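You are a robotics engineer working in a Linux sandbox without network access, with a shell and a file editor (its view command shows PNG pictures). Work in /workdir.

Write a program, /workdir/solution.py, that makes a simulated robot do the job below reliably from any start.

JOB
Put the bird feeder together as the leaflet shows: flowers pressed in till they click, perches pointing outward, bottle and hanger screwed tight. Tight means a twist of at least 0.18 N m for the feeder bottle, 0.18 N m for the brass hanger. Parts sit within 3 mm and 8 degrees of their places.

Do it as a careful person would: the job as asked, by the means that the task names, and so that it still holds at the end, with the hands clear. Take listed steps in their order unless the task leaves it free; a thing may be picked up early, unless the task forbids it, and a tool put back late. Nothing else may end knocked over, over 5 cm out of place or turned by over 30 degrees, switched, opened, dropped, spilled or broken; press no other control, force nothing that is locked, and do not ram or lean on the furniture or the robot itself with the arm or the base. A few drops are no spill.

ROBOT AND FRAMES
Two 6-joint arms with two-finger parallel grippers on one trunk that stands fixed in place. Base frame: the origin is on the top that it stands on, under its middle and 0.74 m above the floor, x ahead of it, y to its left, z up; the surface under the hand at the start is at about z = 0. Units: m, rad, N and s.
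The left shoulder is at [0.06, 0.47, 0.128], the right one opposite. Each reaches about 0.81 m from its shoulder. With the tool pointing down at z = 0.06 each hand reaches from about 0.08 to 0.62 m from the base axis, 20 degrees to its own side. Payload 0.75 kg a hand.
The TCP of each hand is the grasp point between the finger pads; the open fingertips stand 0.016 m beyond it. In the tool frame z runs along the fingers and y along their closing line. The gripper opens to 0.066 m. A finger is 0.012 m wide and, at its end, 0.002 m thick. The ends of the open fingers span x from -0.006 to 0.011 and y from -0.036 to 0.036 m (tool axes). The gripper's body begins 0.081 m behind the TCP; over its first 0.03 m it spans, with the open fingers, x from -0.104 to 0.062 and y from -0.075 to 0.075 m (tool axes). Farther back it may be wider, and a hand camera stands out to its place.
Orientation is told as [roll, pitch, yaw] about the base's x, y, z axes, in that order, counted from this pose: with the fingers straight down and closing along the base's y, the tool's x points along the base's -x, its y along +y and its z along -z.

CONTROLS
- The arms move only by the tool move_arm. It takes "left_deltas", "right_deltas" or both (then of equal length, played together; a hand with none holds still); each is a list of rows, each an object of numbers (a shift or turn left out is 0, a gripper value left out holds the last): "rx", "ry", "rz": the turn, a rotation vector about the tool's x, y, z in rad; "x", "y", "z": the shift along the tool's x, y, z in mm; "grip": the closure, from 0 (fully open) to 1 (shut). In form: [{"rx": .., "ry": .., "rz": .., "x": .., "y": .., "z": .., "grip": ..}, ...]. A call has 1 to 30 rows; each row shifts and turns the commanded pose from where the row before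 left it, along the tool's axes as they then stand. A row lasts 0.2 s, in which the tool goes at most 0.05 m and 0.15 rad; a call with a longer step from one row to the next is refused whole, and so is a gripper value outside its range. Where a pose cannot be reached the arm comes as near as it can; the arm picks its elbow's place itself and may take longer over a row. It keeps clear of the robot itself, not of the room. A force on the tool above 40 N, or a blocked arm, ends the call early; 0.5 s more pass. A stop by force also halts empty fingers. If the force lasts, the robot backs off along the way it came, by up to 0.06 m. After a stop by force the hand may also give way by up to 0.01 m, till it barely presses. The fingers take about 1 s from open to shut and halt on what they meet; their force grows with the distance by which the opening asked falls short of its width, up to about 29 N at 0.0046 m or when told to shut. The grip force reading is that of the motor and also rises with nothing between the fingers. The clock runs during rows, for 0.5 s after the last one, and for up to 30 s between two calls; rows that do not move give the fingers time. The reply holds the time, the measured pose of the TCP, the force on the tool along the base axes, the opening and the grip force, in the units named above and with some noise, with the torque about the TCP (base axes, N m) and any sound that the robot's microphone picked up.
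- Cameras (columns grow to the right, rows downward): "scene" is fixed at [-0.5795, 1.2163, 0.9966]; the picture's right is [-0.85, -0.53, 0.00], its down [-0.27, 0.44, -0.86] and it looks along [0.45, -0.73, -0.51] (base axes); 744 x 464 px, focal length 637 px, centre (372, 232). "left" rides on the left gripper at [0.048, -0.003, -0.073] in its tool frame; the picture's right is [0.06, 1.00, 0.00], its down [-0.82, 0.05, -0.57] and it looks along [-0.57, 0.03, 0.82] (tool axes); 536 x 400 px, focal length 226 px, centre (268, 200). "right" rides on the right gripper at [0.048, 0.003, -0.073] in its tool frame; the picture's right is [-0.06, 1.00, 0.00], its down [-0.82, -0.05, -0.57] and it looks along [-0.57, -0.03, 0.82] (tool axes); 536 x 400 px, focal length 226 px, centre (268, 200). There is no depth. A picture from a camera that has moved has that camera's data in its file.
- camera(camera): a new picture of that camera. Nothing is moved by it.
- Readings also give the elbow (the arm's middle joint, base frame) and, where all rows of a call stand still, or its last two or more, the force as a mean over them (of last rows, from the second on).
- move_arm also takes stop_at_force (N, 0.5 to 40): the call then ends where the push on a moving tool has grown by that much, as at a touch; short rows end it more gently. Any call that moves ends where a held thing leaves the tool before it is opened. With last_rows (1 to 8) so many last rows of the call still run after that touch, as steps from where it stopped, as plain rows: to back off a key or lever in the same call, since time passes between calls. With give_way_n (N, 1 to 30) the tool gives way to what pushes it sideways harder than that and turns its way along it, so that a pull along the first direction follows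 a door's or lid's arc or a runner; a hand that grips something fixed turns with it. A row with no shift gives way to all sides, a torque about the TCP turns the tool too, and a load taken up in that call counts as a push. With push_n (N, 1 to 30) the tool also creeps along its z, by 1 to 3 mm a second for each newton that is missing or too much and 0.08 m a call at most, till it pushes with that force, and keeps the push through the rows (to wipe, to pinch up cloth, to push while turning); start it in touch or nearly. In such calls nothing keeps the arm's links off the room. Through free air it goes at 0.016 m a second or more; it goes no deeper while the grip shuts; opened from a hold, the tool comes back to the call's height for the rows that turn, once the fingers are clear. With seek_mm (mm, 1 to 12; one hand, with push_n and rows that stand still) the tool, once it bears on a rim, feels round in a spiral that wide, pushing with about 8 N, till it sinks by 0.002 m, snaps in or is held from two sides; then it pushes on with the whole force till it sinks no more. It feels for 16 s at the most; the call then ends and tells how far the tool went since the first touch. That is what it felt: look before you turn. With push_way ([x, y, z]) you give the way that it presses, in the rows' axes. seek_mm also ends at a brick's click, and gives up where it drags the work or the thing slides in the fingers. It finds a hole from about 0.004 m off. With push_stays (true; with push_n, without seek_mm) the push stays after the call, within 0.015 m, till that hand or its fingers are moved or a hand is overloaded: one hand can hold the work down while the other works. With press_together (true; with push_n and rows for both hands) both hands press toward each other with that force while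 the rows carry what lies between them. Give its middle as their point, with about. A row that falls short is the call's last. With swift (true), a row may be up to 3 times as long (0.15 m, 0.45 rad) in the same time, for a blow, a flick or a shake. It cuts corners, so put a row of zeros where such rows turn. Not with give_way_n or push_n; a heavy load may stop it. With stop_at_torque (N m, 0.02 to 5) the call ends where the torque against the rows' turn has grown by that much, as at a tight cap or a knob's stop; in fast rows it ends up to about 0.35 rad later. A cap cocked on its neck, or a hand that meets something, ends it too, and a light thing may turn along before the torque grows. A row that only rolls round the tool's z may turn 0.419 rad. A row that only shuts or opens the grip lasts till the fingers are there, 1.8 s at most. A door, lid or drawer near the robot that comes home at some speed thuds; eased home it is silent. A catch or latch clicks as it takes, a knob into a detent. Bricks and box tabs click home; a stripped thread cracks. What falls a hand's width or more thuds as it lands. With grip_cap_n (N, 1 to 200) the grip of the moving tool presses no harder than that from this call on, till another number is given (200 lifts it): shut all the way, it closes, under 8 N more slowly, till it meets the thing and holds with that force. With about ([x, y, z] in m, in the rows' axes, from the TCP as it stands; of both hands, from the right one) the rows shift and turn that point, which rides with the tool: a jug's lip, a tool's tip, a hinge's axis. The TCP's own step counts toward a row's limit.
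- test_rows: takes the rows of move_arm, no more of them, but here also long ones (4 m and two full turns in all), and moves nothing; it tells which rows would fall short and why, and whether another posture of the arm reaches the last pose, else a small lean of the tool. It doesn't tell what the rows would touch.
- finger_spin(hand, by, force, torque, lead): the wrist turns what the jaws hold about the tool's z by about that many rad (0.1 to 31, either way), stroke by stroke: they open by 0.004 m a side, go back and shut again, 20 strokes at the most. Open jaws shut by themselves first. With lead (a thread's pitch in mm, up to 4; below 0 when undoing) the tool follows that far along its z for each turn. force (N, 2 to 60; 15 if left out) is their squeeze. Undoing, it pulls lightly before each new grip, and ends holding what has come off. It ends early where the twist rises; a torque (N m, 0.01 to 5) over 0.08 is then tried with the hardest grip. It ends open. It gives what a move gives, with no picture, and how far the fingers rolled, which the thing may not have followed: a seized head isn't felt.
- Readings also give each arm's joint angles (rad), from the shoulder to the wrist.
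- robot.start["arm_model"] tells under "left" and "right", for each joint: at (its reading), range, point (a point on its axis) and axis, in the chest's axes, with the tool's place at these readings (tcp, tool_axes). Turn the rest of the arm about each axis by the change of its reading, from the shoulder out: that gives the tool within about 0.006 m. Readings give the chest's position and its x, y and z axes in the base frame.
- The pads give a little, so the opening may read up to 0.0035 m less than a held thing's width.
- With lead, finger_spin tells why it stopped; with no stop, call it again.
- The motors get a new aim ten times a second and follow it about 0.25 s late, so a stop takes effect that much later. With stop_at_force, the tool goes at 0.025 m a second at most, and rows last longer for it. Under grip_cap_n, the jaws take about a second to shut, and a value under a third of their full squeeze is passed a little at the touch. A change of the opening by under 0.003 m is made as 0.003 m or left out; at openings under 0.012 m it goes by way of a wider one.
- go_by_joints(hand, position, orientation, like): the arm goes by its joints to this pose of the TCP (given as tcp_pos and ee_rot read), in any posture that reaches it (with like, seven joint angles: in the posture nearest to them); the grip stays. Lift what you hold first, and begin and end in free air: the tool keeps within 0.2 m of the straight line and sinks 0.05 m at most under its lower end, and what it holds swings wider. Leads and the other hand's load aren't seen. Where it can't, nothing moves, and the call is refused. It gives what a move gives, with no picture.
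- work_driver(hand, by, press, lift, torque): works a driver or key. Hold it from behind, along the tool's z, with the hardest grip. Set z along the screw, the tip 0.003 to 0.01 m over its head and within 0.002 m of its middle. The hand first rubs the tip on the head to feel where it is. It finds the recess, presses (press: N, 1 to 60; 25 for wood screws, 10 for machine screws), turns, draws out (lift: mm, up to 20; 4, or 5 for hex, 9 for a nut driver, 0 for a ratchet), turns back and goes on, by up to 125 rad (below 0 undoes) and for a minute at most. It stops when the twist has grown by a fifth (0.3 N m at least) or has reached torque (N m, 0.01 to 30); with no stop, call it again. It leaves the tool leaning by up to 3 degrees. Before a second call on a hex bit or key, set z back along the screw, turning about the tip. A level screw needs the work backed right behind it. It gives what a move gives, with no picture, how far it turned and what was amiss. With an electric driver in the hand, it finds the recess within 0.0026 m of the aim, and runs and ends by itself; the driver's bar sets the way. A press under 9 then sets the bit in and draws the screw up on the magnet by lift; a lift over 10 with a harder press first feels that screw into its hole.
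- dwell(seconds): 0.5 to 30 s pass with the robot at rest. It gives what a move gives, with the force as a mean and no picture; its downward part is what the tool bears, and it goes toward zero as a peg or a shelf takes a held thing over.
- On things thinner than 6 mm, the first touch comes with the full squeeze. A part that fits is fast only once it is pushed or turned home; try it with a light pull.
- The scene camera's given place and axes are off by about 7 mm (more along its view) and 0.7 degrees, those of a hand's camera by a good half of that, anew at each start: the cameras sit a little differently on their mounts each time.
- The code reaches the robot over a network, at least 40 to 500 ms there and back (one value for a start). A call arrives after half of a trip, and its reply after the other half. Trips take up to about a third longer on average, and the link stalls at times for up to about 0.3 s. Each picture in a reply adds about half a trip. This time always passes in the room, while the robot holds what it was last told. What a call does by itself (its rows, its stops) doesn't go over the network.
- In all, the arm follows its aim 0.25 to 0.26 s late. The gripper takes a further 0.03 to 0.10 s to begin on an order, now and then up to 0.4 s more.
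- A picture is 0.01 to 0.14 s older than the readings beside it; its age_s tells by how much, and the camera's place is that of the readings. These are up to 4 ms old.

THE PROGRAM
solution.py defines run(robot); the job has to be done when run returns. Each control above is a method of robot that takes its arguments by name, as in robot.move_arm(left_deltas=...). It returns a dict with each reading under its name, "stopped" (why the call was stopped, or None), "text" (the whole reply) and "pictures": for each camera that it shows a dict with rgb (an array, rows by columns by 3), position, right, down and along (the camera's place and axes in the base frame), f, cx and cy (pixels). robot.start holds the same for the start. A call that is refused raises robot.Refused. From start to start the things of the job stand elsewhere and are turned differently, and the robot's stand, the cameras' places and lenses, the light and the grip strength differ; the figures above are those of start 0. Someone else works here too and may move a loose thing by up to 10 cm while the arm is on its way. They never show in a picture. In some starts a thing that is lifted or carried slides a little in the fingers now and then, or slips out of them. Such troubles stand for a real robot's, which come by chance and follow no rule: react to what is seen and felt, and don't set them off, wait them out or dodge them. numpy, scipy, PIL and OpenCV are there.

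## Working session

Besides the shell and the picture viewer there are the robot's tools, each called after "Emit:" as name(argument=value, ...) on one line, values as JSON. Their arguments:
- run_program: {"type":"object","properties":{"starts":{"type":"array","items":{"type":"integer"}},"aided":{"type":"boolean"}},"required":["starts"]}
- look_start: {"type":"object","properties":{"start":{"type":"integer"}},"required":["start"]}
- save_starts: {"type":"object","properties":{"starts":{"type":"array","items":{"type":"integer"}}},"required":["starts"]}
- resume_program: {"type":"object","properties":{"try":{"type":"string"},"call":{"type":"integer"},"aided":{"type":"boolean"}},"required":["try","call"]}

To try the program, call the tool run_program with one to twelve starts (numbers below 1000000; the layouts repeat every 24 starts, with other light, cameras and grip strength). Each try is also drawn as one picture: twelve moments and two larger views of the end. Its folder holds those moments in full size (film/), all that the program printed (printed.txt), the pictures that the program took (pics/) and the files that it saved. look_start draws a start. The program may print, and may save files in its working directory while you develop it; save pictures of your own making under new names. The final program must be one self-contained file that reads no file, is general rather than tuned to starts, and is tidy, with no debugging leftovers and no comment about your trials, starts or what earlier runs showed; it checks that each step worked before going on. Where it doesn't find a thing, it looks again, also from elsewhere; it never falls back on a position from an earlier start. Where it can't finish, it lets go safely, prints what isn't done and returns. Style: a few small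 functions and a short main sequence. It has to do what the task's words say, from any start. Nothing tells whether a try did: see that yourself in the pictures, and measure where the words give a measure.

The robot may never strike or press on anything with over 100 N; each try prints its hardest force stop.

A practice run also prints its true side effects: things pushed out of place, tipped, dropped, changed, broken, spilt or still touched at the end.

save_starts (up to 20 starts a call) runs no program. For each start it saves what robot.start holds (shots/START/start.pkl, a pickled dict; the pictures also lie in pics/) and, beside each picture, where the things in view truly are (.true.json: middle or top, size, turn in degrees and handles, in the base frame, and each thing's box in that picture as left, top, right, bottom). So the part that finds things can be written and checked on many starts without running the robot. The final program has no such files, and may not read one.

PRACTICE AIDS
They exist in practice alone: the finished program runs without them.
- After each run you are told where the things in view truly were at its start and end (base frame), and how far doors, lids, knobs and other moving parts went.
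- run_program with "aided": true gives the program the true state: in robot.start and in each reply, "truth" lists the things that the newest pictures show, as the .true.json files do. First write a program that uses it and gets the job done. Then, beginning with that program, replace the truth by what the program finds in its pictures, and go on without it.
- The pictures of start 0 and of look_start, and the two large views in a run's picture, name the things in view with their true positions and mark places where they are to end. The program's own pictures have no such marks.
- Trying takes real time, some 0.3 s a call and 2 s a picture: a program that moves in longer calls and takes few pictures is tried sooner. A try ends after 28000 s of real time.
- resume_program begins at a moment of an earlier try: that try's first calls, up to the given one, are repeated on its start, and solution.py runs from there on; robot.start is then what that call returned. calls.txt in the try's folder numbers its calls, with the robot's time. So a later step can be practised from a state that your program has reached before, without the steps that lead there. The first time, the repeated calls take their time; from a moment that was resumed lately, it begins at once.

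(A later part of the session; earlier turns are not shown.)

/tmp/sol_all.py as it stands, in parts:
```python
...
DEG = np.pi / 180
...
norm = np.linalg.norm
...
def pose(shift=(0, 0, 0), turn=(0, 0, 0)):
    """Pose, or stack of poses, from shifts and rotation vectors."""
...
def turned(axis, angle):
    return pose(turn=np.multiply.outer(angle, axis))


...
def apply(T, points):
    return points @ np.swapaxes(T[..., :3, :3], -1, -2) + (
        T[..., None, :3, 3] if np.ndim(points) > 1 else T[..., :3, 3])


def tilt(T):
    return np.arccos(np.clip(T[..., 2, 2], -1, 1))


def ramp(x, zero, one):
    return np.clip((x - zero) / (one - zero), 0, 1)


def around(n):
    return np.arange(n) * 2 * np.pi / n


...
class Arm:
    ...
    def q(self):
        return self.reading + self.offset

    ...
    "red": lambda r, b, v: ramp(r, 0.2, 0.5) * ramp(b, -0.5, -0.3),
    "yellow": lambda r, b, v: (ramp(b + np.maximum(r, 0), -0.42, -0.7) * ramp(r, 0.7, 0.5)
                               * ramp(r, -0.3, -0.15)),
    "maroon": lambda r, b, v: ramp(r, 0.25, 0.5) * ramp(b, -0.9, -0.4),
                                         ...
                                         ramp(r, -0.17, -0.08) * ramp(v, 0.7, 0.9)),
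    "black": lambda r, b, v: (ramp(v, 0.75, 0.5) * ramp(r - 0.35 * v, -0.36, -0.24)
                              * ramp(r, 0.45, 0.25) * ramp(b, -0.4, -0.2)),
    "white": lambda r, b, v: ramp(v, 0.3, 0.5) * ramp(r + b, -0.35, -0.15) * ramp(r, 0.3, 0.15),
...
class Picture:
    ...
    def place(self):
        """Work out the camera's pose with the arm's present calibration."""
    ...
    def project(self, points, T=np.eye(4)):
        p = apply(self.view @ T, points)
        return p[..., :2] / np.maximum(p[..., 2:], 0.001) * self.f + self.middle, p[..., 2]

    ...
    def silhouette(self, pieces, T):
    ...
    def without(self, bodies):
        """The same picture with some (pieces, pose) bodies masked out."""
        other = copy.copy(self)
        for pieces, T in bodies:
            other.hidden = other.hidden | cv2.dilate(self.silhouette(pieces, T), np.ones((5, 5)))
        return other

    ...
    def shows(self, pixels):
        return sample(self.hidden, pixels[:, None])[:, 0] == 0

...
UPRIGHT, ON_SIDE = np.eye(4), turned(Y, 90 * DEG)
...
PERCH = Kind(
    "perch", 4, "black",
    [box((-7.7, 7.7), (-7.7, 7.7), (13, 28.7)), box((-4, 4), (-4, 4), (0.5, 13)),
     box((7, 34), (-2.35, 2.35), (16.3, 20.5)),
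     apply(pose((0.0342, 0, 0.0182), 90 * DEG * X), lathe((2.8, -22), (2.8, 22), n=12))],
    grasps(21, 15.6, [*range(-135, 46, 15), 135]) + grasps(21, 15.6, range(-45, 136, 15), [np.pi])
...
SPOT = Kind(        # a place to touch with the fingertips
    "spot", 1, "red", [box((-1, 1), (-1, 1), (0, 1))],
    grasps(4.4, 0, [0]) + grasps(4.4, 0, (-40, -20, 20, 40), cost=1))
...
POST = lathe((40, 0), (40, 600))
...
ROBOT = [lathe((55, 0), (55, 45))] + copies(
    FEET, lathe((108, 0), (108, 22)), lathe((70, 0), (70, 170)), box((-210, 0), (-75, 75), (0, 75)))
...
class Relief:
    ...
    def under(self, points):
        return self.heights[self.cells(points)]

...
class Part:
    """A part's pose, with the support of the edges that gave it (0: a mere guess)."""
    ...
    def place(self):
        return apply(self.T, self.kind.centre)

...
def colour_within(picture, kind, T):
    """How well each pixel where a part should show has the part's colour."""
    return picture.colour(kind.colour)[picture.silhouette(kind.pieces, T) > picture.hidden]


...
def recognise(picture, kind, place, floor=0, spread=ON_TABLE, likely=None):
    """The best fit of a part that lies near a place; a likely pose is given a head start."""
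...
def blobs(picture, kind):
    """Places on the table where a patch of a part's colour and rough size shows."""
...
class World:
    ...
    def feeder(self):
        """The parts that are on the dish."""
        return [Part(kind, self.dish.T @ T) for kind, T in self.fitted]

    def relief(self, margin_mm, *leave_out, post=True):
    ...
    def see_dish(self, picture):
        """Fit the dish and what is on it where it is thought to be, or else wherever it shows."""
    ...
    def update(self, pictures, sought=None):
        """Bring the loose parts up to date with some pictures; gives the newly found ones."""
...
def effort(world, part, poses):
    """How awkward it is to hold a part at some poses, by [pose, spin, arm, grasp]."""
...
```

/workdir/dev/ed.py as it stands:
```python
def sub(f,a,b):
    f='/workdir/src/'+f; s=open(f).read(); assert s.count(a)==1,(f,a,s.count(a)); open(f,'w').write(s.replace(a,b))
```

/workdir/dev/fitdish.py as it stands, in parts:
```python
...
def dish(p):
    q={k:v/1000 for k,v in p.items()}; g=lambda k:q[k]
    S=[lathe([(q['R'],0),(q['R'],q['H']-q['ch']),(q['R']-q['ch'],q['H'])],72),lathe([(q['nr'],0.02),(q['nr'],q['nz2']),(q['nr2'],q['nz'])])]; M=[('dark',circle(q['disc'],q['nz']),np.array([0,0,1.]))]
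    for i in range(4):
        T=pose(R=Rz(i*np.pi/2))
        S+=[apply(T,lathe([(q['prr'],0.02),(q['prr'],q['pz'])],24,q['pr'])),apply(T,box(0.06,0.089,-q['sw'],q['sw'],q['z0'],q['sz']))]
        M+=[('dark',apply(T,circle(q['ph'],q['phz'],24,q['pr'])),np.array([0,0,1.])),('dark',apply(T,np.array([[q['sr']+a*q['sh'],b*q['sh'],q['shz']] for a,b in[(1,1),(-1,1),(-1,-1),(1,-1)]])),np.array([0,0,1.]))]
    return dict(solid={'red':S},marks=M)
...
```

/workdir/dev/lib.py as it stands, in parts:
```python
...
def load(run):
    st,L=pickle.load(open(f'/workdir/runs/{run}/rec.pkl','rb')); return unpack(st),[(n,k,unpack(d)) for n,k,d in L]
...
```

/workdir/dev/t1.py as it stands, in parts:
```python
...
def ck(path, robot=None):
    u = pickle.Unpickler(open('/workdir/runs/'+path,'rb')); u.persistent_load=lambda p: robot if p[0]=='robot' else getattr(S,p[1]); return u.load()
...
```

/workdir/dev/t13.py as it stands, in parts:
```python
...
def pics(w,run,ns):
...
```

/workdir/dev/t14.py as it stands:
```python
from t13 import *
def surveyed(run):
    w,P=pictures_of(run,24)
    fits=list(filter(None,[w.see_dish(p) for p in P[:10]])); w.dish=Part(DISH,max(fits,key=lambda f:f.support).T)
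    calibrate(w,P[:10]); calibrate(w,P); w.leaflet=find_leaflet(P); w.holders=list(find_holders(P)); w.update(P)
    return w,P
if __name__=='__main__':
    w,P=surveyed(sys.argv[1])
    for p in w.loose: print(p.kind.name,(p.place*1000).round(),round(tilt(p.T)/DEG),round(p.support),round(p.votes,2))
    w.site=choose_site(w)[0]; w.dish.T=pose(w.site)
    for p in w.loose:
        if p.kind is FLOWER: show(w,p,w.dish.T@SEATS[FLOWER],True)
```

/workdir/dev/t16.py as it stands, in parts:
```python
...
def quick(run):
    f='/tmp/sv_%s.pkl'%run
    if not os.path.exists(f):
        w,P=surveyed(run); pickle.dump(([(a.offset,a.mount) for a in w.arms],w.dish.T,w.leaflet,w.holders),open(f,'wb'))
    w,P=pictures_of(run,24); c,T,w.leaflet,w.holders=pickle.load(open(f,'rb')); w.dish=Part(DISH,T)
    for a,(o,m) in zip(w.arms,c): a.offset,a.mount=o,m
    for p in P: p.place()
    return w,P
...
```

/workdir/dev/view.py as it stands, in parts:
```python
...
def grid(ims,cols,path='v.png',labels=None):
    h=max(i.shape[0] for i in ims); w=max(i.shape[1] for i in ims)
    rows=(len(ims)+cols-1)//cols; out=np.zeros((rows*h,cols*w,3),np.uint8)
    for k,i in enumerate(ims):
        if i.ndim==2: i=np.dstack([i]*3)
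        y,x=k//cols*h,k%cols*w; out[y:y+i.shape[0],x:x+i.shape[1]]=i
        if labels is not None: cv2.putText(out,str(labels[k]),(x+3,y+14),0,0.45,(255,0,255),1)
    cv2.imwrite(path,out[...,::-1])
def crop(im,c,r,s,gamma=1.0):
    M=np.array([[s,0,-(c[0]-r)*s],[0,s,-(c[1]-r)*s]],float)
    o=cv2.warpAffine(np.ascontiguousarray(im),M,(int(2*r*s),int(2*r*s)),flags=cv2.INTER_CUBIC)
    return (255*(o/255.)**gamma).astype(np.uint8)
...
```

View /workdir/v.png

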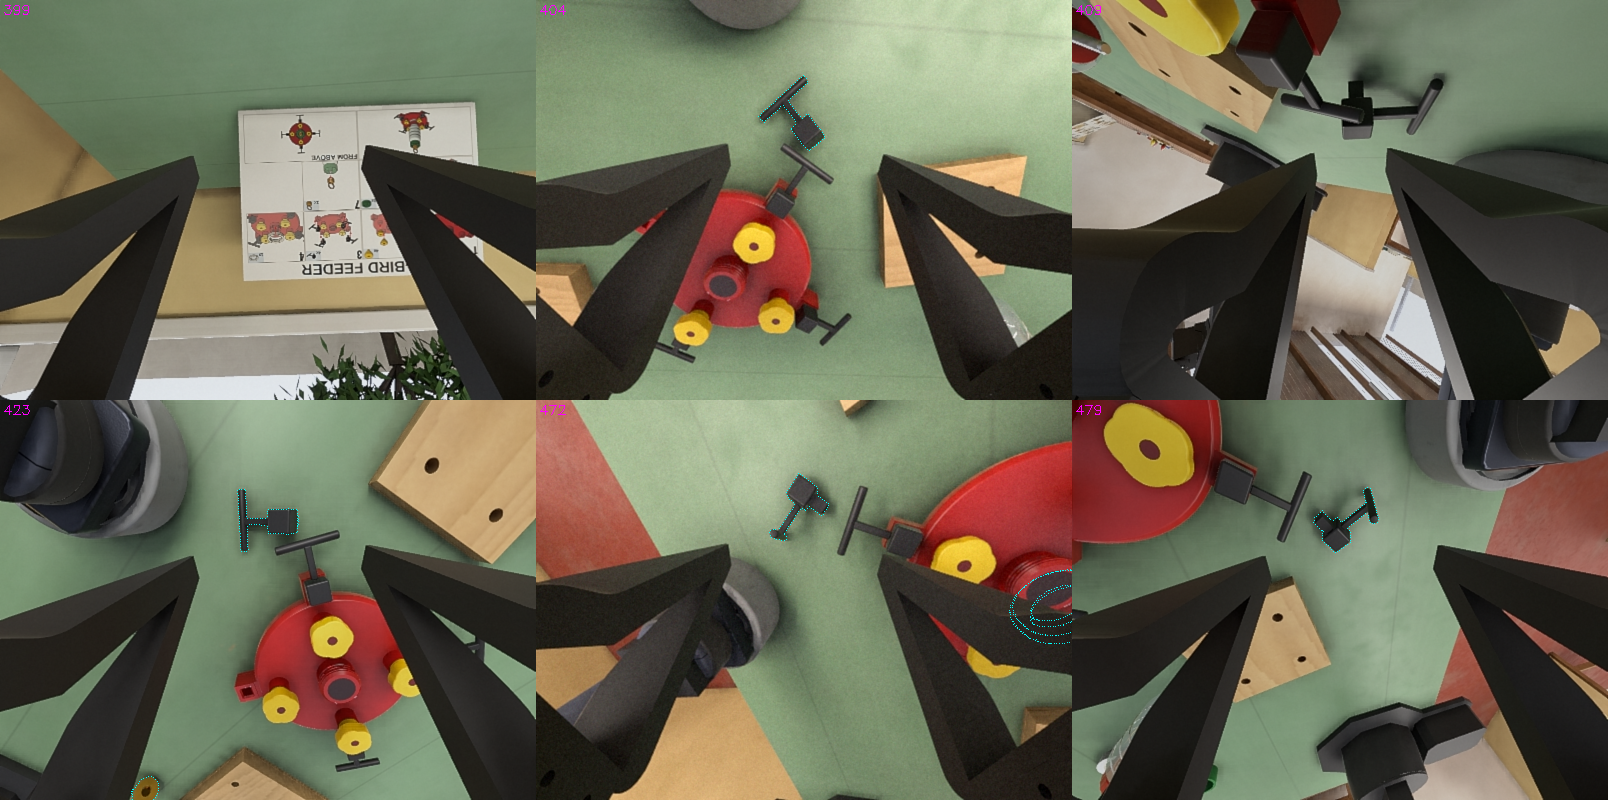

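View /workdir/runs/029_start114/film.png

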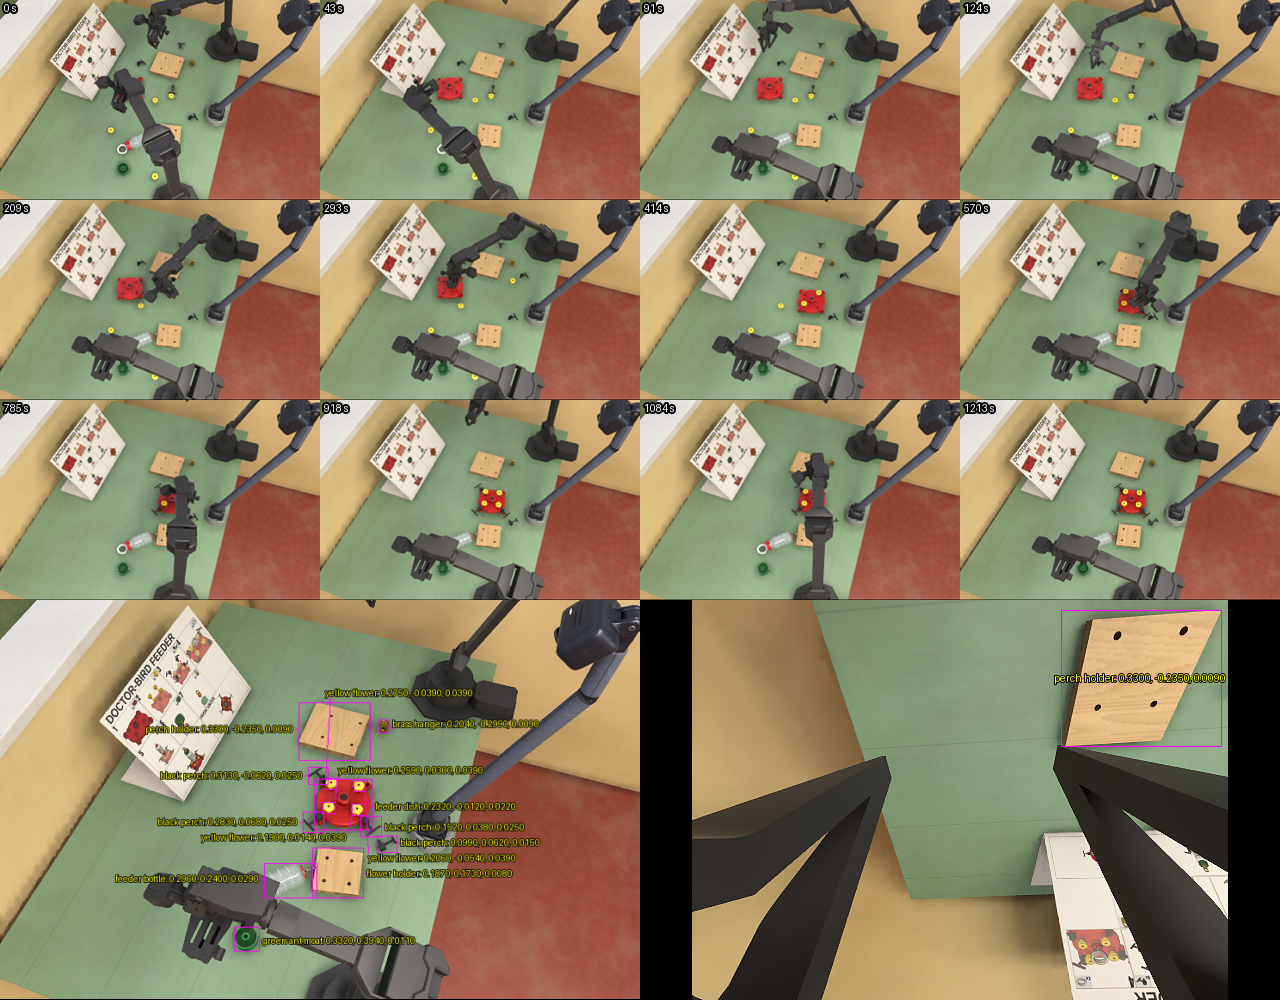

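```bash
cd /workdir/dev; cat t1.py | head -30; cat t13.py | head -30; cat > t35.py <<'EOF'
from t1 import *
for name in ['flower0','perch0','perch1','perch2','perch3']:
    w=ck('029_start114/ck_%s.pkl'%name)
    w=w[0] if isinstance(w,tuple) else w
    print(name,[(p.kind.name,(p.place*1000).round().tolist(),round(p.support),round(p.votes,2)) for p in w.loose if p.kind.name=='perch'])
EOF
python t35.py
```

```text
from lib import *; from sol import *
import pickle
def ck(path, robot=None):
    u = pickle.Unpickler(open('/workdir/runs/'+path,'rb')); u.persistent_load=lambda p: robot if p[0]=='robot' else getattr(S,p[1]); return u.load()
if __name__=='__main__':
    st,L=load('014_start0'); ims=[]
    for name,n in (('held0',152),('held2',207),('held3',232),('held4',261),('held4',268),('held5',286),('held5',291),('held6',311),('held6',316),('held7',337)):
        _,(w,arm,seat)=ck(f'014_start0/ck_{name}.pkl')
        w.fitted=w.fitted[1:]
        for i in range(n-1,0,-1):
            if L[i-1][0]!='camera': arm.read(L[i-1][2]); break
        p=Picture(arm,L[n-1][2]['pictures'][arm.name]); held=arm.held; kind=held.part.kind
        fit=Fit(p,kind,p.tool@held.T,IN_FINGERS,18,p.tool@pose(PAD)); held.part.T=fit.T
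        f=Fit(p.without([q.body for q in w.loose]),DISH,w.dish.T,STANDING,24,riders=w.fitted)
        if f is None: print(n,None); continue
        m=inv(f.T@seat)@fit.T; d=inv(w.dish.T)@f.T
        print(n,round(f.quality,2),round(f.support),'dish',f.T[:3,3]*1000,rotvec(f.T)/DEG,'over',m[:3,3]*1000,rotvec(m)/DEG)
        ims.append(draw(p,[(DISH,f.T)]+[(k,f.T@T) for k,T in w.fitted],1,hidden=False))
    grid(ims[-6:],3,'/workdir/v.png')
from t7 import *
import time
def show(w,p,goals,fit):
    t=time.process_time()
    try:
        a,g,T,i=plan(w,p,goals,fit,REGRASP); tool=p.T@g.T
        print(' ',p.kind.name,(p.place*1000).round(),'t%.0f'%(tilt(p.T)/DEG),a.name,'tilt %.0f -> %.0f'%(180-tilt(tool)/DEG,180-tilt(T@g.T)/DEG),'y',tool[:3,1].round(2),'gcost',g.cost,i,(T[:3,3]*1000).round(),'t%.0f'%(tilt(T)/DEG),'cpu %.1f'%(time.process_time()-t),'take',effort(w,p,p.T[None]).min()); return T
    except Blocked as e: print(' ',e,(p.place*1000).round(),'t%.0f'%(tilt(p.T)/DEG),effort(w,p,p.T[None]).min(),effort(w,p,goals).min())
def pics(w,run,ns):
    st,L=load(run); out=[]
    for n in ns:
        for i in range(n-1,0,-1):
            if L[i-1][0]!='camera' and not isinstance(L[i-1][2],str):
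                for a in w.arms: a.read(L[i-1][2])
                break
        a=w.arms[L[n-1][1]['camera']=='right']; out.append(Picture(a,L[n-1][2]['pictures'][a.name]))
    return out
if __name__=='__main__':
    _,(w,)=ck('024_start52/ck_hanger0.pkl'); p=w.loose[0]
    for _ in range(3):
        T=show(w,p,w.dish.T@SEATS[HANGER],True)
        if T is None or T[2,3]>.1: break
        p.T=HANGER.settled(T[None])[0]
    _,(w,)=ck('024_start44/ck_flower3.pkl')
    print([(p.kind.name,(p.place*1000).round(),round(tilt(p.T)/DEG)) for p in w.update(pics(w,'024_start44',[199,201,203,205,207]))])
    p=[p for p in w.loose if p.kind is FLOWER][0]; print(p.T)
    show(w,p,w.dish.T@SEATS[FLOWER],True)
    for n in (26,30,47,205):
        pic,=pics(w,'024_start44',[n]); p=[p for p in w.loose if p.kind is FLOWER][0]; q=w.renew(pic,p); print(n,q and (q.place*1000,tilt(q.T)/DEG,q.support))
        if not q: w.loose.append(p)Traceback (most recent call last):
  File "/workdir/dev/t35.py", line 5, in <module>
    print(name,[(p.kind.name,(p.place*1000).round().tolist(),round(p.support),round(p.votes,2)) for p in w.loose if p.kind.name=='perch'])
                                                                                                         ^^^^^^^
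AttributeError: 'int' object has no attribute 'loose'
```

```bash
cd /workdir/dev; cat > t35.py <<'EOF'
from t1 import *
for name in ['flower0','perch0','perch1','perch2','perch3']:
    _,(w,)=ck('029_start114/ck_%s.pkl'%name)
    print(name,[(p.kind.name,(p.place*1000).round().tolist(),round(p.support),round(p.votes,2)) for p in w.loose if p.kind.name=='perch'])
EOF
python t35.py; cat t17.py; cat t7.py | head -20; cat sol.py; ls /workdir/shots | head -50
```

```text
flower0 [('perch', [476.0, -201.0, 7.0], 57, np.float32(1.89)), ('perch', [115.0, -230.0, 9.0], 58, np.float32(1.0)), ('perch', [298.0, -404.0, 8.0], 42, np.float32(0.5))]
perch0 [('perch', [476.0, -201.0, 7.0], 57, np.float32(1.89)), ('perch', [115.0, -228.0, 8.0], 54, np.float32(1.43)), ('perch', [298.0, -404.0, 8.0], 42, np.float32(0.5)), ('perch', [105.0, 45.0, 8.0], 33, np.float32(0.23))]
perch1 [('perch', [476.0, -201.0, 7.0], 57, np.float32(2.02)), ('perch', [297.0, -402.0, 7.0], 31, np.float32(0.62)), ('perch', [225.0, -98.0, 8.0], 15, np.float32(0.2))]
perch2 [('perch', [477.0, -200.0, 7.0], 58, np.float32(2.23))]
perch3 []
from t16 import *
import json,glob
for run in sys.argv[1:]:
    w,P=quick(run); t=time.process_time(); w.update(P); t=time.process_time()-t
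    tr=[x for f in glob.glob('../shots/%d/pics/*.true.json'%(int(run.split('start')[1])%24)) for x in json.load(open(f))['things']]
    print(run,'cpu %.0f'%t,len(w.loose))
    for p in w.loose:
        c=[(norm(np.array(x['centre'])[:2]-p.place[:2]),x) for x in tr if p.kind.name in x['name'] and 'holder' not in x['name']]
        e,x=min(c,key=lambda c:c[0])
        print('   ',p.kind.name,(p.place*1000).round(),'t',round(tilt(p.T)/DEG),x['tilt'],'votes',round(p.votes,2),'err %.1f'%(e*1000),'z',x['centre'][2], '<<<<' if e>.005 or abs(tilt(p.T)/DEG-x['tilt'])>10 else '')
from t1 import *
from scipy.spatial import cKDTree
def state(run,ckn,n):
    _,(w,*_)=ck(f'{run}/ck_{ckn}.pkl'); st,L=load(run); base=pickle.load(open(f'/workdir/runs/{run}/fits.pkl','rb'))[0]
    for i in range(n-base,0,-1):
        if L[i-1][0]!='camera' and not isinstance(L[i-1][2],str):
            for a in w.arms: a.read(L[i-1][2])
            break
    p=None
    if L[n-1-base][0]=='camera': a=w.arms[L[n-1-base][1]['camera']=='right']; p=Picture(a,L[n-1-base][2]['pictures'][a.name])
    return w,p
def wire(im,p,pieces,T,s,col=(0,255,255)):
    for piece in pieces:
        px,d=p.project(piece,T)
        if d.min()>.01: cv2.polylines(im,[cv2.convexHull(((px+.5)*s).astype(np.int32))],True,col,1)
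if __name__=='__main__':
    ims=[]
    for run,c,n in (('016_start2','moat',191),('016_start2','bottle',173),('016_start6','bottle',149),('016_start6','bottle',145)):
        w,p=state(run,c,n); o=p.arm.other; s=1.6
        im=cv2.resize((255*(p.rgb/255.)**.55).astype(np.uint8),None,fx=s,fy=s,interpolation=cv2.INTER_CUBIC)
0
1
10
11
12
13
14
15
16
17
18
19
2
20
21
22
23
24
25
26
27
3
4
5
6
7
8
9cat: sol.py: No such file or directory
```

```bash
cd /workdir/dev; cat t16.py; cat lib.py | head -40; python - <<'EOF'
from t1 import *
st,L=load('029_start114')
print([i+1 for i,x in enumerate(L[:140]) if x[0]=='camera'])
EOF
```

```text
from t14 import *
def quick(run):
    f='/tmp/sv_%s.pkl'%run
    if not os.path.exists(f):
        w,P=surveyed(run); pickle.dump(([(a.offset,a.mount) for a in w.arms],w.dish.T,w.leaflet,w.holders),open(f,'wb'))
    w,P=pictures_of(run,24); c,T,w.leaflet,w.holders=pickle.load(open(f,'rb')); w.dish=Part(DISH,T)
    for a,(o,m) in zip(w.arms,c): a.offset,a.mount=o,m
    for p in P: p.place()
    return w,P
if __name__=='__main__':
  for run,c in (('024_start44',(.348,-.298,.019)),('008_start9',(0.396, -0.087, 0.017))):
    w,P=quick(run); c=np.array(c)
    for ip,p in enumerate(P):
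        u,d=p.project(c)
        if not(d>0 and 25<u[0]<510 and 25<u[1]<375 and p.shows(u[None])[0]): continue
        out=[]
        for floors,spread in (((0,.018),ON_TABLE),((0,.0055,.018),ON_TABLE),((0,.018),(4*MM,4*MM,4*MM,5*DEG,5*DEG,8*DEG))):
            f=recognise(p,PERCH,c,floors,spread)
            if not f: out.append('-'*40); continue
            v=0
            for q in P:
                col=colour_within(q,PERCH,f.T); v+=(col-.4).sum()/(len(col)+200)
            out.append('z%3.0f t%3.0f q%.2f m%4.0f v%5.2f'%(apply(f.T,PERCH.centre)[2]*1000,tilt(f.T)/DEG,f.quality,f.merit,v))
        s=(c-p.eye[:3,3]); print(run,ip,'d%.2f slant%3.0f'%(d,np.arccos(-s[2]/norm(s))/DEG),' | '.join(out))
import glob,pickle,sys,os,cv2,numpy as np,types
cv2.setNumThreads(1)
np.set_printoptions(precision=3,suppress=True,linewidth=220)
sys.path.insert(0,'/workdir/dev')
from view import grid,crop
def source(): return ''.join(open(f).read() for f in sorted(glob.glob('/workdir/src/*.py')))
S=types.ModuleType('sol'); sys.modules['sol']=S; open('/tmp/sol_all.py','w').write(source()); S.say=print; exec(compile(source(),'/tmp/sol_all.py','exec'),S.__dict__)
def draw(pic,items,s=2,gamma=0.8,hidden=True):
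    im=cv2.resize((255*(pic.rgb/255.)**gamma).astype(np.uint8),None,fx=s,fy=s,interpolation=cv2.INTER_CUBIC)
    if hidden:
        cs=cv2.findContours(cv2.resize(pic.hidden,None,fx=s,fy=s,interpolation=cv2.INTER_NEAREST),cv2.RETR_LIST,cv2.CHAIN_APPROX_SIMPLE)[0]; cv2.drawContours(im,cs,-1,(255,0,255),1)
    for kind,T in items:
        for c,P,N in pic.expected_edges(kind,T):
            for u in (pic.project(P,T)[0]+.5)*s-.5:
                if abs(u).max()<1e4: cv2.circle(im,(int(round(u[0])),int(round(u[1]))),1 if s>1 else 0,(0,255,255) if c==kind.colour else (255,255,255),-1)
    return im
def unpack(d):
    if isinstance(d,dict) and d.get('pictures'):
        for p in d['pictures'].values():
            if p['rgb'].ndim<3: p['rgb']=cv2.imdecode(p['rgb'],1)
    return d
def load(run):
    st,L=pickle.load(open(f'/workdir/runs/{run}/rec.pkl','rb')); return unpack(st),[(n,k,unpack(d)) for n,k,d in L]
class End(BaseException): pass
class Replay:
    class Refused(Exception): pass
    def __init__(s,run): s.start,s.L=load(run); s.i=0
    def __getattr__(s,n):
        def g(**k):
            if s.i>=len(s.L) or s.L[s.i][0]!=n: raise End(s.i)
            d=s.L[s.i][2]; s.i+=1
            if isinstance(d,str): raise s.Refused(d)
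            return d
        return g
class Dry:
    """kinematic stand-in that returns the start pictures"""
    class Refused(Exception): pass
    def __init__(s,start):
        s.start=start; s.d=dict(start,stopped=None); s.T={h:S.pose(start[h+'_tcp_pos'],S.Rotation.from_euler('xyz',start[h+'_ee_rot']).as_rotvec())@S.DOWN for h in('left','right')}; s.n=0
    def out(s):
[4, 6, 8, 10, 12, 15, 17, 19, 21, 23, 26, 28, 30, 32, 35, 37, 39, 44, 46, 48, 51, 53, 55, 57, 59, 64, 70, 77, 82, 91, 98, 100, 103, 109, 116, 119, 129, 137, 140]
```

```bash
cd /workdir/dev; cat > t36.py <<'EOF'
from t16 import *
run=sys.argv[1]; c=np.array(eval(sys.argv[2]))/1000
w,P=quick(run); ims=[]; lab=[]
for ip,p in enumerate(P):
    u,d=p.project(c)
    if not(d>0 and 15<u[0]<520 and 15<u[1]<385 and p.shows(u[None])[0]): continue
    known = w.loose + w.feeder()
    pic = p.without([(ROBOT + [POST] + w.leaflet, UPRIGHT)])
    f=recognise(pic,PERCH,c)
    b=[(x*1000).round() for x in blobs(pic,PERCH) if norm(x[:2]-c[:2])<.04]
    print(ip,'d%.2f'%d,'hidden',not pic.shows(u[None])[0],b,f and ('q%.2f s%.0f t%.0f'%(f.quality,f.support,tilt(f.T)/DEG)))
    ims.append(crop(p.rgb,u,40,3,.75)); ims.append(crop(np.uint8(np.dstack([p.colour('black')*255]*3)),u,40,3,1)); lab+=[ip,ip]
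grid(ims,6,'/workdir/v.png',lab)
print([(p.kind.name,(p.place*1000).round(),round(p.votes,2)) for p in w.update(P) if p.kind is PERCH])
EOF
python t36.py 029_start114 104,43,7
```

```text
0 d0.34 hidden False [array([102.,  44.,  15.])] q0.70 s45 t26
5 d0.33 hidden False [array([98., 30., 15.])] None
10 d0.43 hidden False [array([109.,  52.,  15.])] None
15 d0.48 hidden False [array([108.,  51.,  15.])] None
17 d0.52 hidden False [] None
23 d0.42 hidden False [array([106.,  48.,  15.])] None
[('perch', array([ 475., -200.,    8.]), np.float32(1.55)), ('perch', array([247., -88.,   8.]), np.float32(1.01)), ('perch', array([ 298., -404.,    8.]), np.float32(0.5)), ('perch', array([104.,  44.,   8.]), np.float32(-0.0))]
```

View /workdir/v.png

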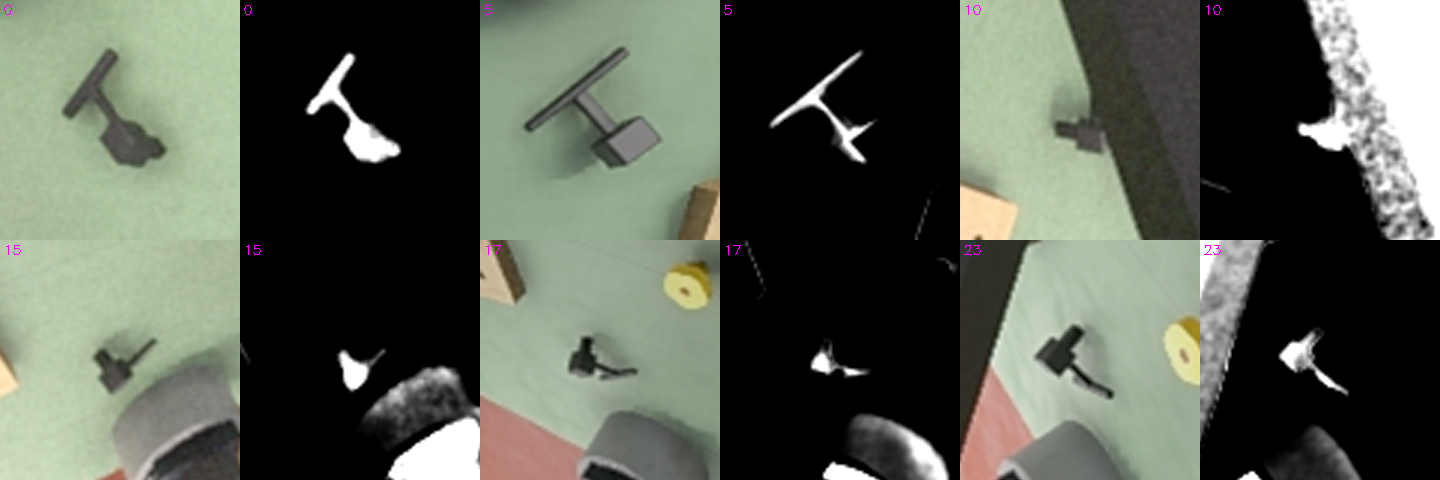

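```bash
cd /workdir; sed -n '/CHECKPOINT flower3/,/CHECKPOINT perch0/p' runs/029_start117/out.txt | grep -v " dish \[\|close" | cut -c1-170 | head -90; grep "on top" runs/029_*/out.txt
```

```text
#267 CHECKPOINT flower3 267
#271 plan flower [258.12 115.65   9.71] 57 left tilts 45 15 0 [272.23 -33.39  26.4 ]
#281 pick flower left miss [ 0.49 -1.43 -3.72] q 0.65 open 0.0266 33.2
#284 held flower [0.86 0.26 0.54] [-0.07 -0.01  0.64] q 0.55 49 52 open 0.0266
#286 lined [-0.13  0.02 -0.43]
#293 lower [ 0.47 -0.61  4.36] [-2.4, 4.4, 9.6] 0
#294 bear 14 [-0.82 -0.26  2.14] [3.3, -4.6, 15.7]
#295 bear 19 [-2.21  0.21  1.69] [1.7, -2.1, 21.8]
#296 bear 24 [-2.61  0.5   1.3 ] [1.0, -1.2, 24.6]
#298 held flower [ 0.27  0.08 -2.68] [ 0.   -0.08 -0.13] q 0.38 34 49 open 0.0263
#298 over [-4.44  0.16  2.58] [0.07 0.94 0.46]
#298 SETBACK the flower does not click in
#300 held flower [ 0.14 -0.19 -1.52] [ 0.03 -0.13 -0.33] q 0.39 34 51 open 0.0263
#302 put [-3.36  0.14  3.31] [5.8, -3.5, 6.8]
#335 plan flower [261.27 119.67   9.53] 57 left tilts 44 15 0 [273.07 -33.11  26.77]
#345 pick flower left miss [ 1.2  -0.27 -2.74] q 0.62 open 0.0266 33.1
#349 held flower [ 0.09  0.32 -0.88] [-0.04  0.04  0.05] q 0.59 50 50 open 0.0266
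#350 lined [ 0.13 -0.61  0.57]
#358 lower [1.92 0.03 4.09] [3.4, -5.3, 13.8] 0
#359 bear 14 [-0.64  0.13  2.68] [-1.0, 4.2, 14.4]
#360 bear 19 [-1.9   0.15  1.03] [-1.3, 3.0, 16.9]
#361 bear 24 [-2.85  0.89 -0.27] [3.9, -7.1, 25.4]
#363 held flower [-0.07  0.06 -2.89] [-0.02 -0.16  0.48] q 0.53 45 51 open 0.0264
#363 over [-4.15  0.36  1.81] [ 0.13  0.62 -1.06]
#363 SETBACK the flower does not click in
#368 held flower [ 0.54  0.24 -0.92] [ 0.01 -0.1   0.08] q 0.31 27 32 open 0.0267
#369 STOP move_arm stopped in row 7 (left hand): the force on the tool passed its limit at 40 N (the readings are from after the stop); the commanded pose is now the meas
#370 STOP move_arm stopped in row 15 (left hand): the force on the tool passed its limit at 42 N (the readings are from after the stop); the commanded pose is now the mea
#370 put [-31.27   9.91  19.71] [-6.1, 3.5, -0.3]
#398 site [220. -20.   0.] []
#407 pick dish left miss [-1.06  0.03 -1.01] q 0.69 open 0.0314 32.9
#409    TEXT move_arm heard: thud
#413 put [ 0.47 -0.28 -0.16] [-2.0, 4.9, 1.5]
#415 site [230. -20.   0.] []
#476 dragged flower [ 59.66 -31.89  56.66] [0.06 0.02 0.  ] right
#476 SETBACK there is no way to move the flower
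#515 dragged flower [ 59.54 -31.23  56.66] [0.06 0.02 0.  ] right
#515 SETBACK there is no way to move the flower
#524 plan flower [ 51.02 -27.49   9.62] 57 right tilts 44 15 0 [245.1  -62.68  26.17]
#531 pick flower right miss [ 0.07 -0.53  0.23] q 0.66 open 0.0263 33.1
#536 held flower [-0.46 -0.04 -0.67] [0.01 0.05 0.15] q 0.62 47 48 open 0.0263
#538 lined [ 0.51 -0.07  0.28]
#543 lower [1.42 0.37 7.26] [6.6, 13.0, 16.3] 0
#546 lower [1.54 0.29 4.56] [-0.7, 0.1, 11.7] 0.004
#547 bear 14 [0.64 0.08 3.68] [2.4, 5.3, 19.3]
#548 bear 19 [1.35 0.   2.94] [6.2, 11.1, 25.5]
#549 bear 24 [ 1.91  0.06 -0.63] [5.0, 7.8, 24.4]
#551 held flower [ 0.48 -0.11 -1.32] [-0.01  0.05 -0.  ] q 0.43 33 47 open 0.0263
#551 over [ 3.22 -0.11  0.01] [ 0.11 -0.82  1.03]
#565    TEXT move_arm heard: snap
#567 on top right 0 [-1.92  2.76 -0.65] True
#570 in place flower [0.7  1.22 0.45] [-1.08  1.15 -0.1 ] 0.6 35 colour 0.59 dish 0.61
#570 CHECKPOINT perch0 570
runs/029_start112/out.txt:#177 on top left 0 [ 1.14 -4.2  -2.65] True
runs/029_start113/out.txt:#397 on top left 0 [1.59 0.17 0.89] True
runs/029_start116/out.txt:#431 on top right 0 [ 1.44  0.87 -0.85] True
runs/029_start117/out.txt:#567 on top right 0 [-1.92  2.76 -0.65] True
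runs/029_start119/out.txt:#147 on top left 0 [ 1.04 -1.68  0.26] True
runs/029_start119/out.txt:#431 on top right 0 [1.01 1.05 0.66] True
```

```bash
cd /workdir/dev; cat > t37.py <<'EOF'
from t13 import *
_,(w,)=ck('029_start114/ck_perch3.pkl')
P=pics(w,'029_start114',[472,479])
for p in P:
    f=w.see_dish(p)
    if f: w.dish.T=f.T
new=w.update(P); p=[q for q in w.loose if q.kind is PERCH][0]
print(p.place*1000,tilt(p.T)/DEG,p.T[:3,:3])
print('take',effort(w,p,p.T[None]).min())
mark=Part(SPOT,None)
for name,pt in (('centre',p.place),('block',apply(p.T,np.array([0,0,.021]))),('bar',apply(p.T,np.array([.0342,0,.0182])))):
    spot=np.r_[pt[:2],w.relief(2).under(pt)]
    ways = turned(Z, around(16))[:, :3, 0]
    a=effort(w,mark,pose([spot])); b=effort(w,mark,pose(spot+.06*ways))
    print(name,spot*1000,a.min(),(a+b).min((1,2,3)).round(1))
EOF
python t37.py
```

```text
[96.332 64.819 14.727] 89.88821974485987 [[-0.734  0.262 -0.627]
 [-0.591  0.209  0.779]
 [ 0.335  0.942  0.002]]
take inf
centre [96.332 64.819 23.423] inf [inf inf inf inf inf inf inf inf inf inf inf inf inf inf inf inf]
block [103.093  78.485  19.671] 2.6784444372438005 [3.9 3.9 3.9 3.9 3.9 3.9 3.9 3.9 3.9 5.3 inf 3.9 3.9 inf inf 5.4]
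bar [79.755 56.085 42.96 ] 1.1608405122834642 [2.  2.  2.  2.  2.  2.3 2.3 2.3 inf inf inf inf 2.3 2.3 2.  2. ]
```

```bash
cd /workdir; grep -B1 "not where it was" runs/029_*/out.txt runs/027_*/out.txt | grep -v "^--" | cut -c1-150 | grep -v 029_start113
```

```text
runs/029_start108/out.txt-#81 plan flower [424.87 260.36  12.72] 0 left tilts 15 15 2 [305.72  44.05  26.94]
runs/029_start108/out.txt:#84 SETBACK the flower is not where it was
runs/029_start114/out.txt-#404 plan perch [104.19  43.53   7.42] 26 right tilts 51 51 None [ 158.03 -224.8     1.49]
runs/029_start114/out.txt:#409 SETBACK the perch is not where it was
runs/029_start117/out.txt-#168 plan flower [184.76 109.81  12.56] 0 right tilts 15 15 0 [204.51 -52.65  26.69]
runs/029_start117/out.txt:#173 SETBACK the flower is not where it was
runs/029_start117/out.txt-#202 plan flower [145.06 113.37  12.41] 0 right tilts 15 15 0 [204.57 -52.83  25.92]
runs/029_start117/out.txt:#206 SETBACK the flower is not where it was
runs/029_start117/out.txt-#681 plan perch [ 82.   -80.79   7.23] 27 right tilts 3 4 None [  80.4  -155.      1.49]
runs/029_start117/out.txt:#684 SETBACK the perch is not where it was
runs/029_start117/out.txt-#693 plan perch [ 83.43 -80.83   7.41] 25 right tilts 5 4 None [  80.4  -155.      1.49]
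runs/029_start117/out.txt:#697 SETBACK the perch is not where it was
runs/027_start96/out.txt-#148 held flower [-0.07 -0.16  0.46] [-0.01 -0.   -0.  ] q 0.61 46 46 open 0.0265
runs/027_start96/out.txt:#148 SETBACK the dish is not where it was
runs/027_start98/out.txt-#196 held flower [ 0.88 -0.04 -0.76] [ 0.83 11.8   0.12] q 0.62 43 57 open 0.0263
runs/027_start98/out.txt:#196 SETBACK the dish is not where it was
runs/027_start98/out.txt-#246 held flower [-0.53 -0.15  0.16] [ 0.36 24.75 -0.16] q 0.6 42 57 open 0.0263
runs/027_start98/out.txt:#246 SETBACK the dish is not where it was
runs/027_start98/out.txt-#349 held flower [ 1.07 -0.01 -1.27] [-0.03 16.17 -0.47] q 0.62 36 55 open 0.0263
runs/027_start98/out.txt:#349 SETBACK the dish is not where it was
runs/027_start99/out.txt-#402 plan seal [547.04  47.74   5.96] 2 left tilts 28 30 None [415. -95.   0.]
runs/027_start99/out.txt:#407 SETBACK the seal is not where it was
```

```bash
cd /workdir/dev; python show.py 029_start117 173 206 684 697 n=4 s=0.9 && cp ../v.png ../v1.png; python show.py 029_start108 84 s=0.9 && cp ../v.png ../v2.png; python show.py 027_start99 407 s=0.9 && cp ../v.png ../v3.png; python show.py 027_start98 196 246 s=0.9; cd ..; python - <<'EOF'
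import cv2,numpy as np
a,b,c,d=[cv2.imread(f) for f in ('v1.png','v2.png','v3.png','v.png')]
r=np.hstack([b,c,d]); w=min(a.shape[1],r.shape[1]); cv2.imwrite('v.png',np.vstack([a[:,:w],r[:,:w]]))
EOF
```

```text
(no output)
```

View /workdir/v.png

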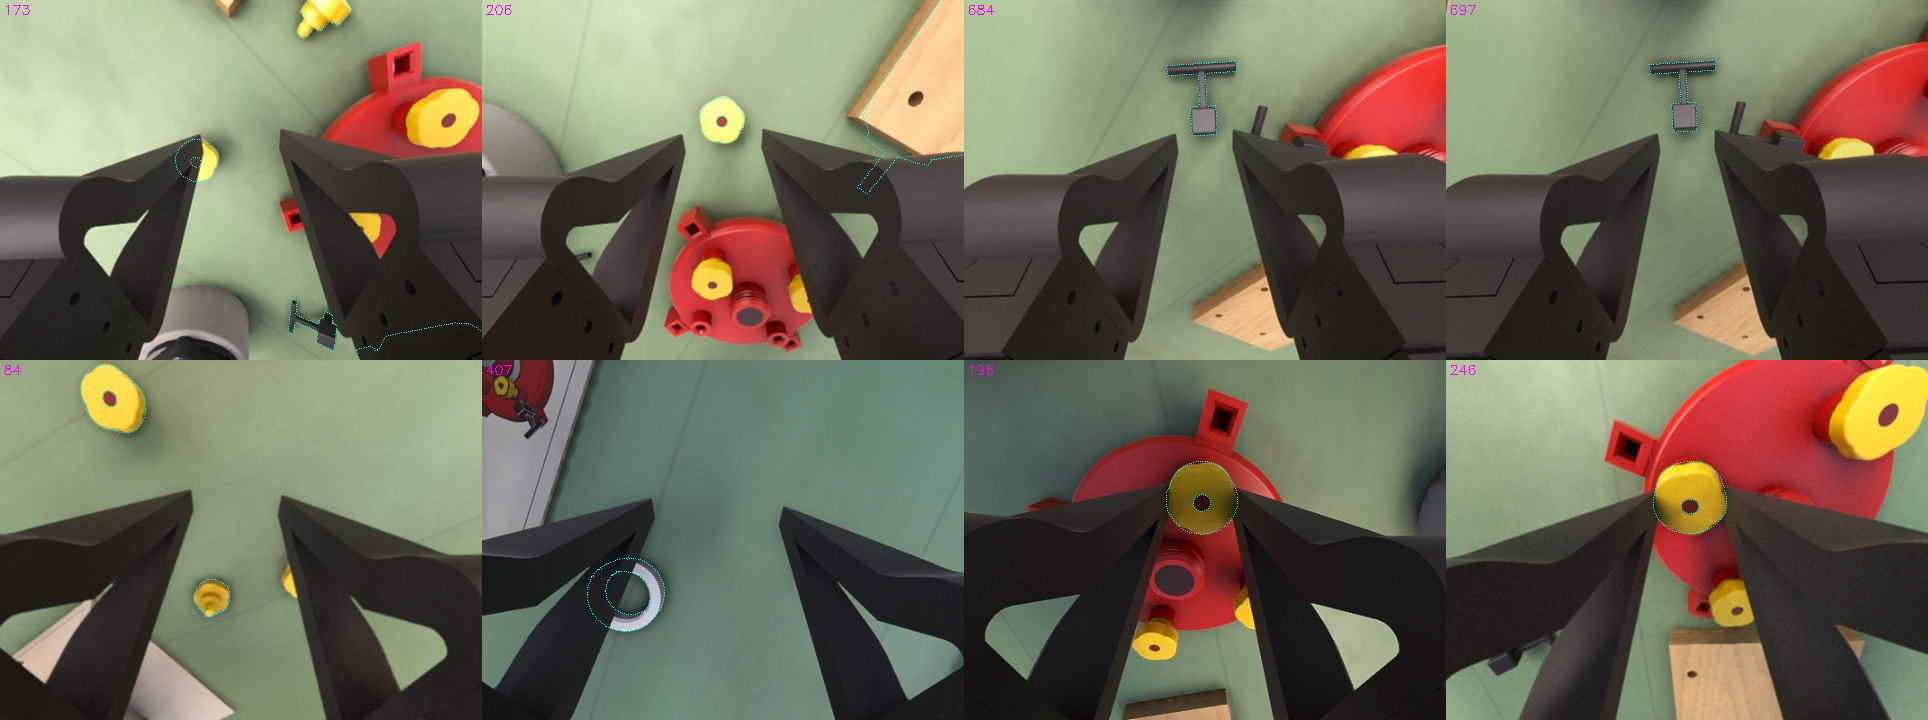

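```bash
cd /workdir/dev; cat > t38.py <<'EOF'
from t13 import *
for run,c,ns in (('029_start117','flower1',[173]),('029_start117','flower2',[206]),('029_start117','perch3',[684,697]),('029_start114','perch3',[409]),('029_start108','flower0',[84]),('027_start99','seal0',[407])):
    _,(w,)=ck(f'{run}/ck_{c}.pkl'); base,F=pickle.load(open(f'/workdir/runs/{run}/fits.pkl','rb'))
    for n,p in zip(ns,pics(w,run,ns)):
        fs=[f for f in F if f[0]==n][:1]
        for _,name,T,q,su in fs:
            kind=getattr(S,name.upper()); T=p.eye@T.astype(float); col=colour_within(p,kind,T)
            m=(p.silhouette(kind.pieces,T)>p.hidden)&(p.colour(kind.colour)<.3)
            rgb=np.float32(p.rgb[m])*p.arm.balance+6; r,g,b=rgb.T
            print(run,n,name,'q%.2f s%.0f colour %.2f'%(q,su,col.mean()),'missed px',m.sum(),'r',np.percentile(np.log(r/g),[10,50,90]),'b',np.percentile(np.log(b/g),[10,50,90]),'v',np.percentile(rgb.max(1)/168,[10,50,90]), 'raw',np.median(p.rgb[m],0))
        if not fs: print(run,n,'no fit')
EOF
python t38.py
```

```text
029_start117 173 perch q0.77 s56 colour 0.72 missed px 223 r [-0.233 -0.189 -0.155] b [-0.333 -0.224 -0.176] v [0.284 0.52  0.758] raw [87. 92. 76.]
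029_start117 206 flower q0.44 s36 colour 0.38 missed px 834 r [-0.112 -0.109  0.402] b [-0.501 -0.447 -0.349] v [0.823 1.292 1.297] raw [255. 254. 160.]
029_start117 684 perch q0.58 s81 colour 0.41 missed px 1131 r [-0.161 -0.035 -0.022] b [-0.2   -0.033 -0.019] v [0.634 0.865 0.904] raw [140. 129. 128.]
029_start117 697 perch q0.48 s64 colour 0.42 missed px 1048 r [-0.161 -0.034 -0.021] b [-0.197 -0.035 -0.019] v [0.563 0.775 0.82 ] raw [125. 115. 114.]
029_start114 409 no fit
029_start108 84 flower q0.59 s69 colour 0.93 missed px 239 r [-0.106  0.632  0.752] b [-0.73  -0.341 -0.063] v [0.772 0.804 0.899] raw [143.  64.  53.]
027_start99 407 seal q0.78 s81 colour 0.97 missed px 13 r [-0.15  -0.139 -0.108] b [-0.118 -0.1   -0.077] v [0.307 0.321 0.341] raw [34. 39. 39.]
```

```bash
cd /workdir/dev; cat ed.py; cat > e30.py <<'EOF'
from ed import sub
# colours
sub('c_vision.py','''    "yellow": lambda r, b, v: (ramp(b + np.maximum(r, 0), -0.42, -0.7) * ramp(r, 0.7, 0.5)
                               * ramp(r, -0.3, -0.15)),''','''    "yellow": lambda r, b, v: (ramp(b + np.maximum(r, 0) - ramp(v, 1.1, 1.3) * ramp(r, 0, -0.08) / 6,
                                    -0.42, -0.7) * ramp(r, 0.7, 0.5) * ramp(r, -0.3, -0.15)),''')
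sub('c_vision.py','''    "black": lambda r, b, v: (ramp(v, 0.75, 0.5) * ramp(r - 0.35 * v, -0.36, -0.24)
                              * ramp(r, 0.45, 0.25) * ramp(b, -0.4, -0.2)),''','''    "black": lambda r, b, v: np.maximum(
        ramp(v, 0.75, 0.5) * ramp(r - 0.35 * v, -0.36, -0.24) * ramp(r, 0.45, 0.25) * ramp(b, -0.4, -0.2),
        0.7 * ramp(v, 1.1, 0.95) * ramp(np.hypot(r + 0.02, b + 0.03), 0.14, 0.08)),     # its sheen''')
EOF
cp -r ../src /tmp/src_before; cat > t39.py <<'EOF'
# survey regression: per run, parts found vs truth
from t16 import *
import json,glob
for run in sys.argv[1:]:
    w,P=quick(run); t=time.process_time(); w.update(P); t=time.process_time()-t
    tr=[x for f in glob.glob('../shots/%d/pics/*.true.json'%(int(run.split('start')[1])%24)) for x in json.load(open(f))['things']]
    out=[]
    for p in w.loose:
        c=[(norm(np.array(x['centre'])[:2]-p.place[:2]),x) for x in tr if p.kind.name in x['name'] and 'holder' not in x['name']]
        if not c: out.append('%s?%.1f'%(p.kind.name[0],p.votes)); continue
        e,x=min(c,key=lambda c:c[0])
        out.append('%s%.1f%s'%(p.kind.name[0],p.votes,'<<e%.0f,t%.0f/%.0f>>'%(e*1000,tilt(p.T)/DEG,x['tilt']) if e>.005 or abs(tilt(p.T)/DEG-x['tilt'])>10 else ''))
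    print(run,'cpu %.0f'%t,len(w.loose),' '.join(out),flush=True)
EOF
grep -n "workdir/src" lib.py; sed -i "s#glob.glob('/workdir/src/\*.py')#glob.glob(os.environ.get('SRC','/workdir/src')+'/*.py')#; s#open('/tmp/sol_all.py','w').write(source())#open('/tmp/sol_all.py','w').write(source())#" lib.py; python e30.py; cp -r ../src /tmp/src_after
A=$(cd ../runs; ls -d 029_*); B=$(cd ../runs; ls -d 027_*)
(export OMP_NUM_THREADS=1 OPENBLAS_NUM_THREADS=1; (SRC=/tmp/src_before python t39.py $A > /tmp/before_a.txt; SRC=/tmp/src_after python t39.py $A > /tmp/after_a.txt) & (SRC=/tmp/src_before python t39.py $B > /tmp/before_b.txt; SRC=/tmp/src_after python t39.py $B > /tmp/after_b.txt) & ) > /dev/null 2>&1
```

```text
def sub(f,a,b):
    f='/workdir/src/'+f; s=open(f).read(); assert s.count(a)==1,(f,a,s.count(a)); open(f,'w').write(s.replace(a,b))
6:def source(): return ''.join(open(f).read() for f in sorted(glob.glob('/workdir/src/*.py')))
```

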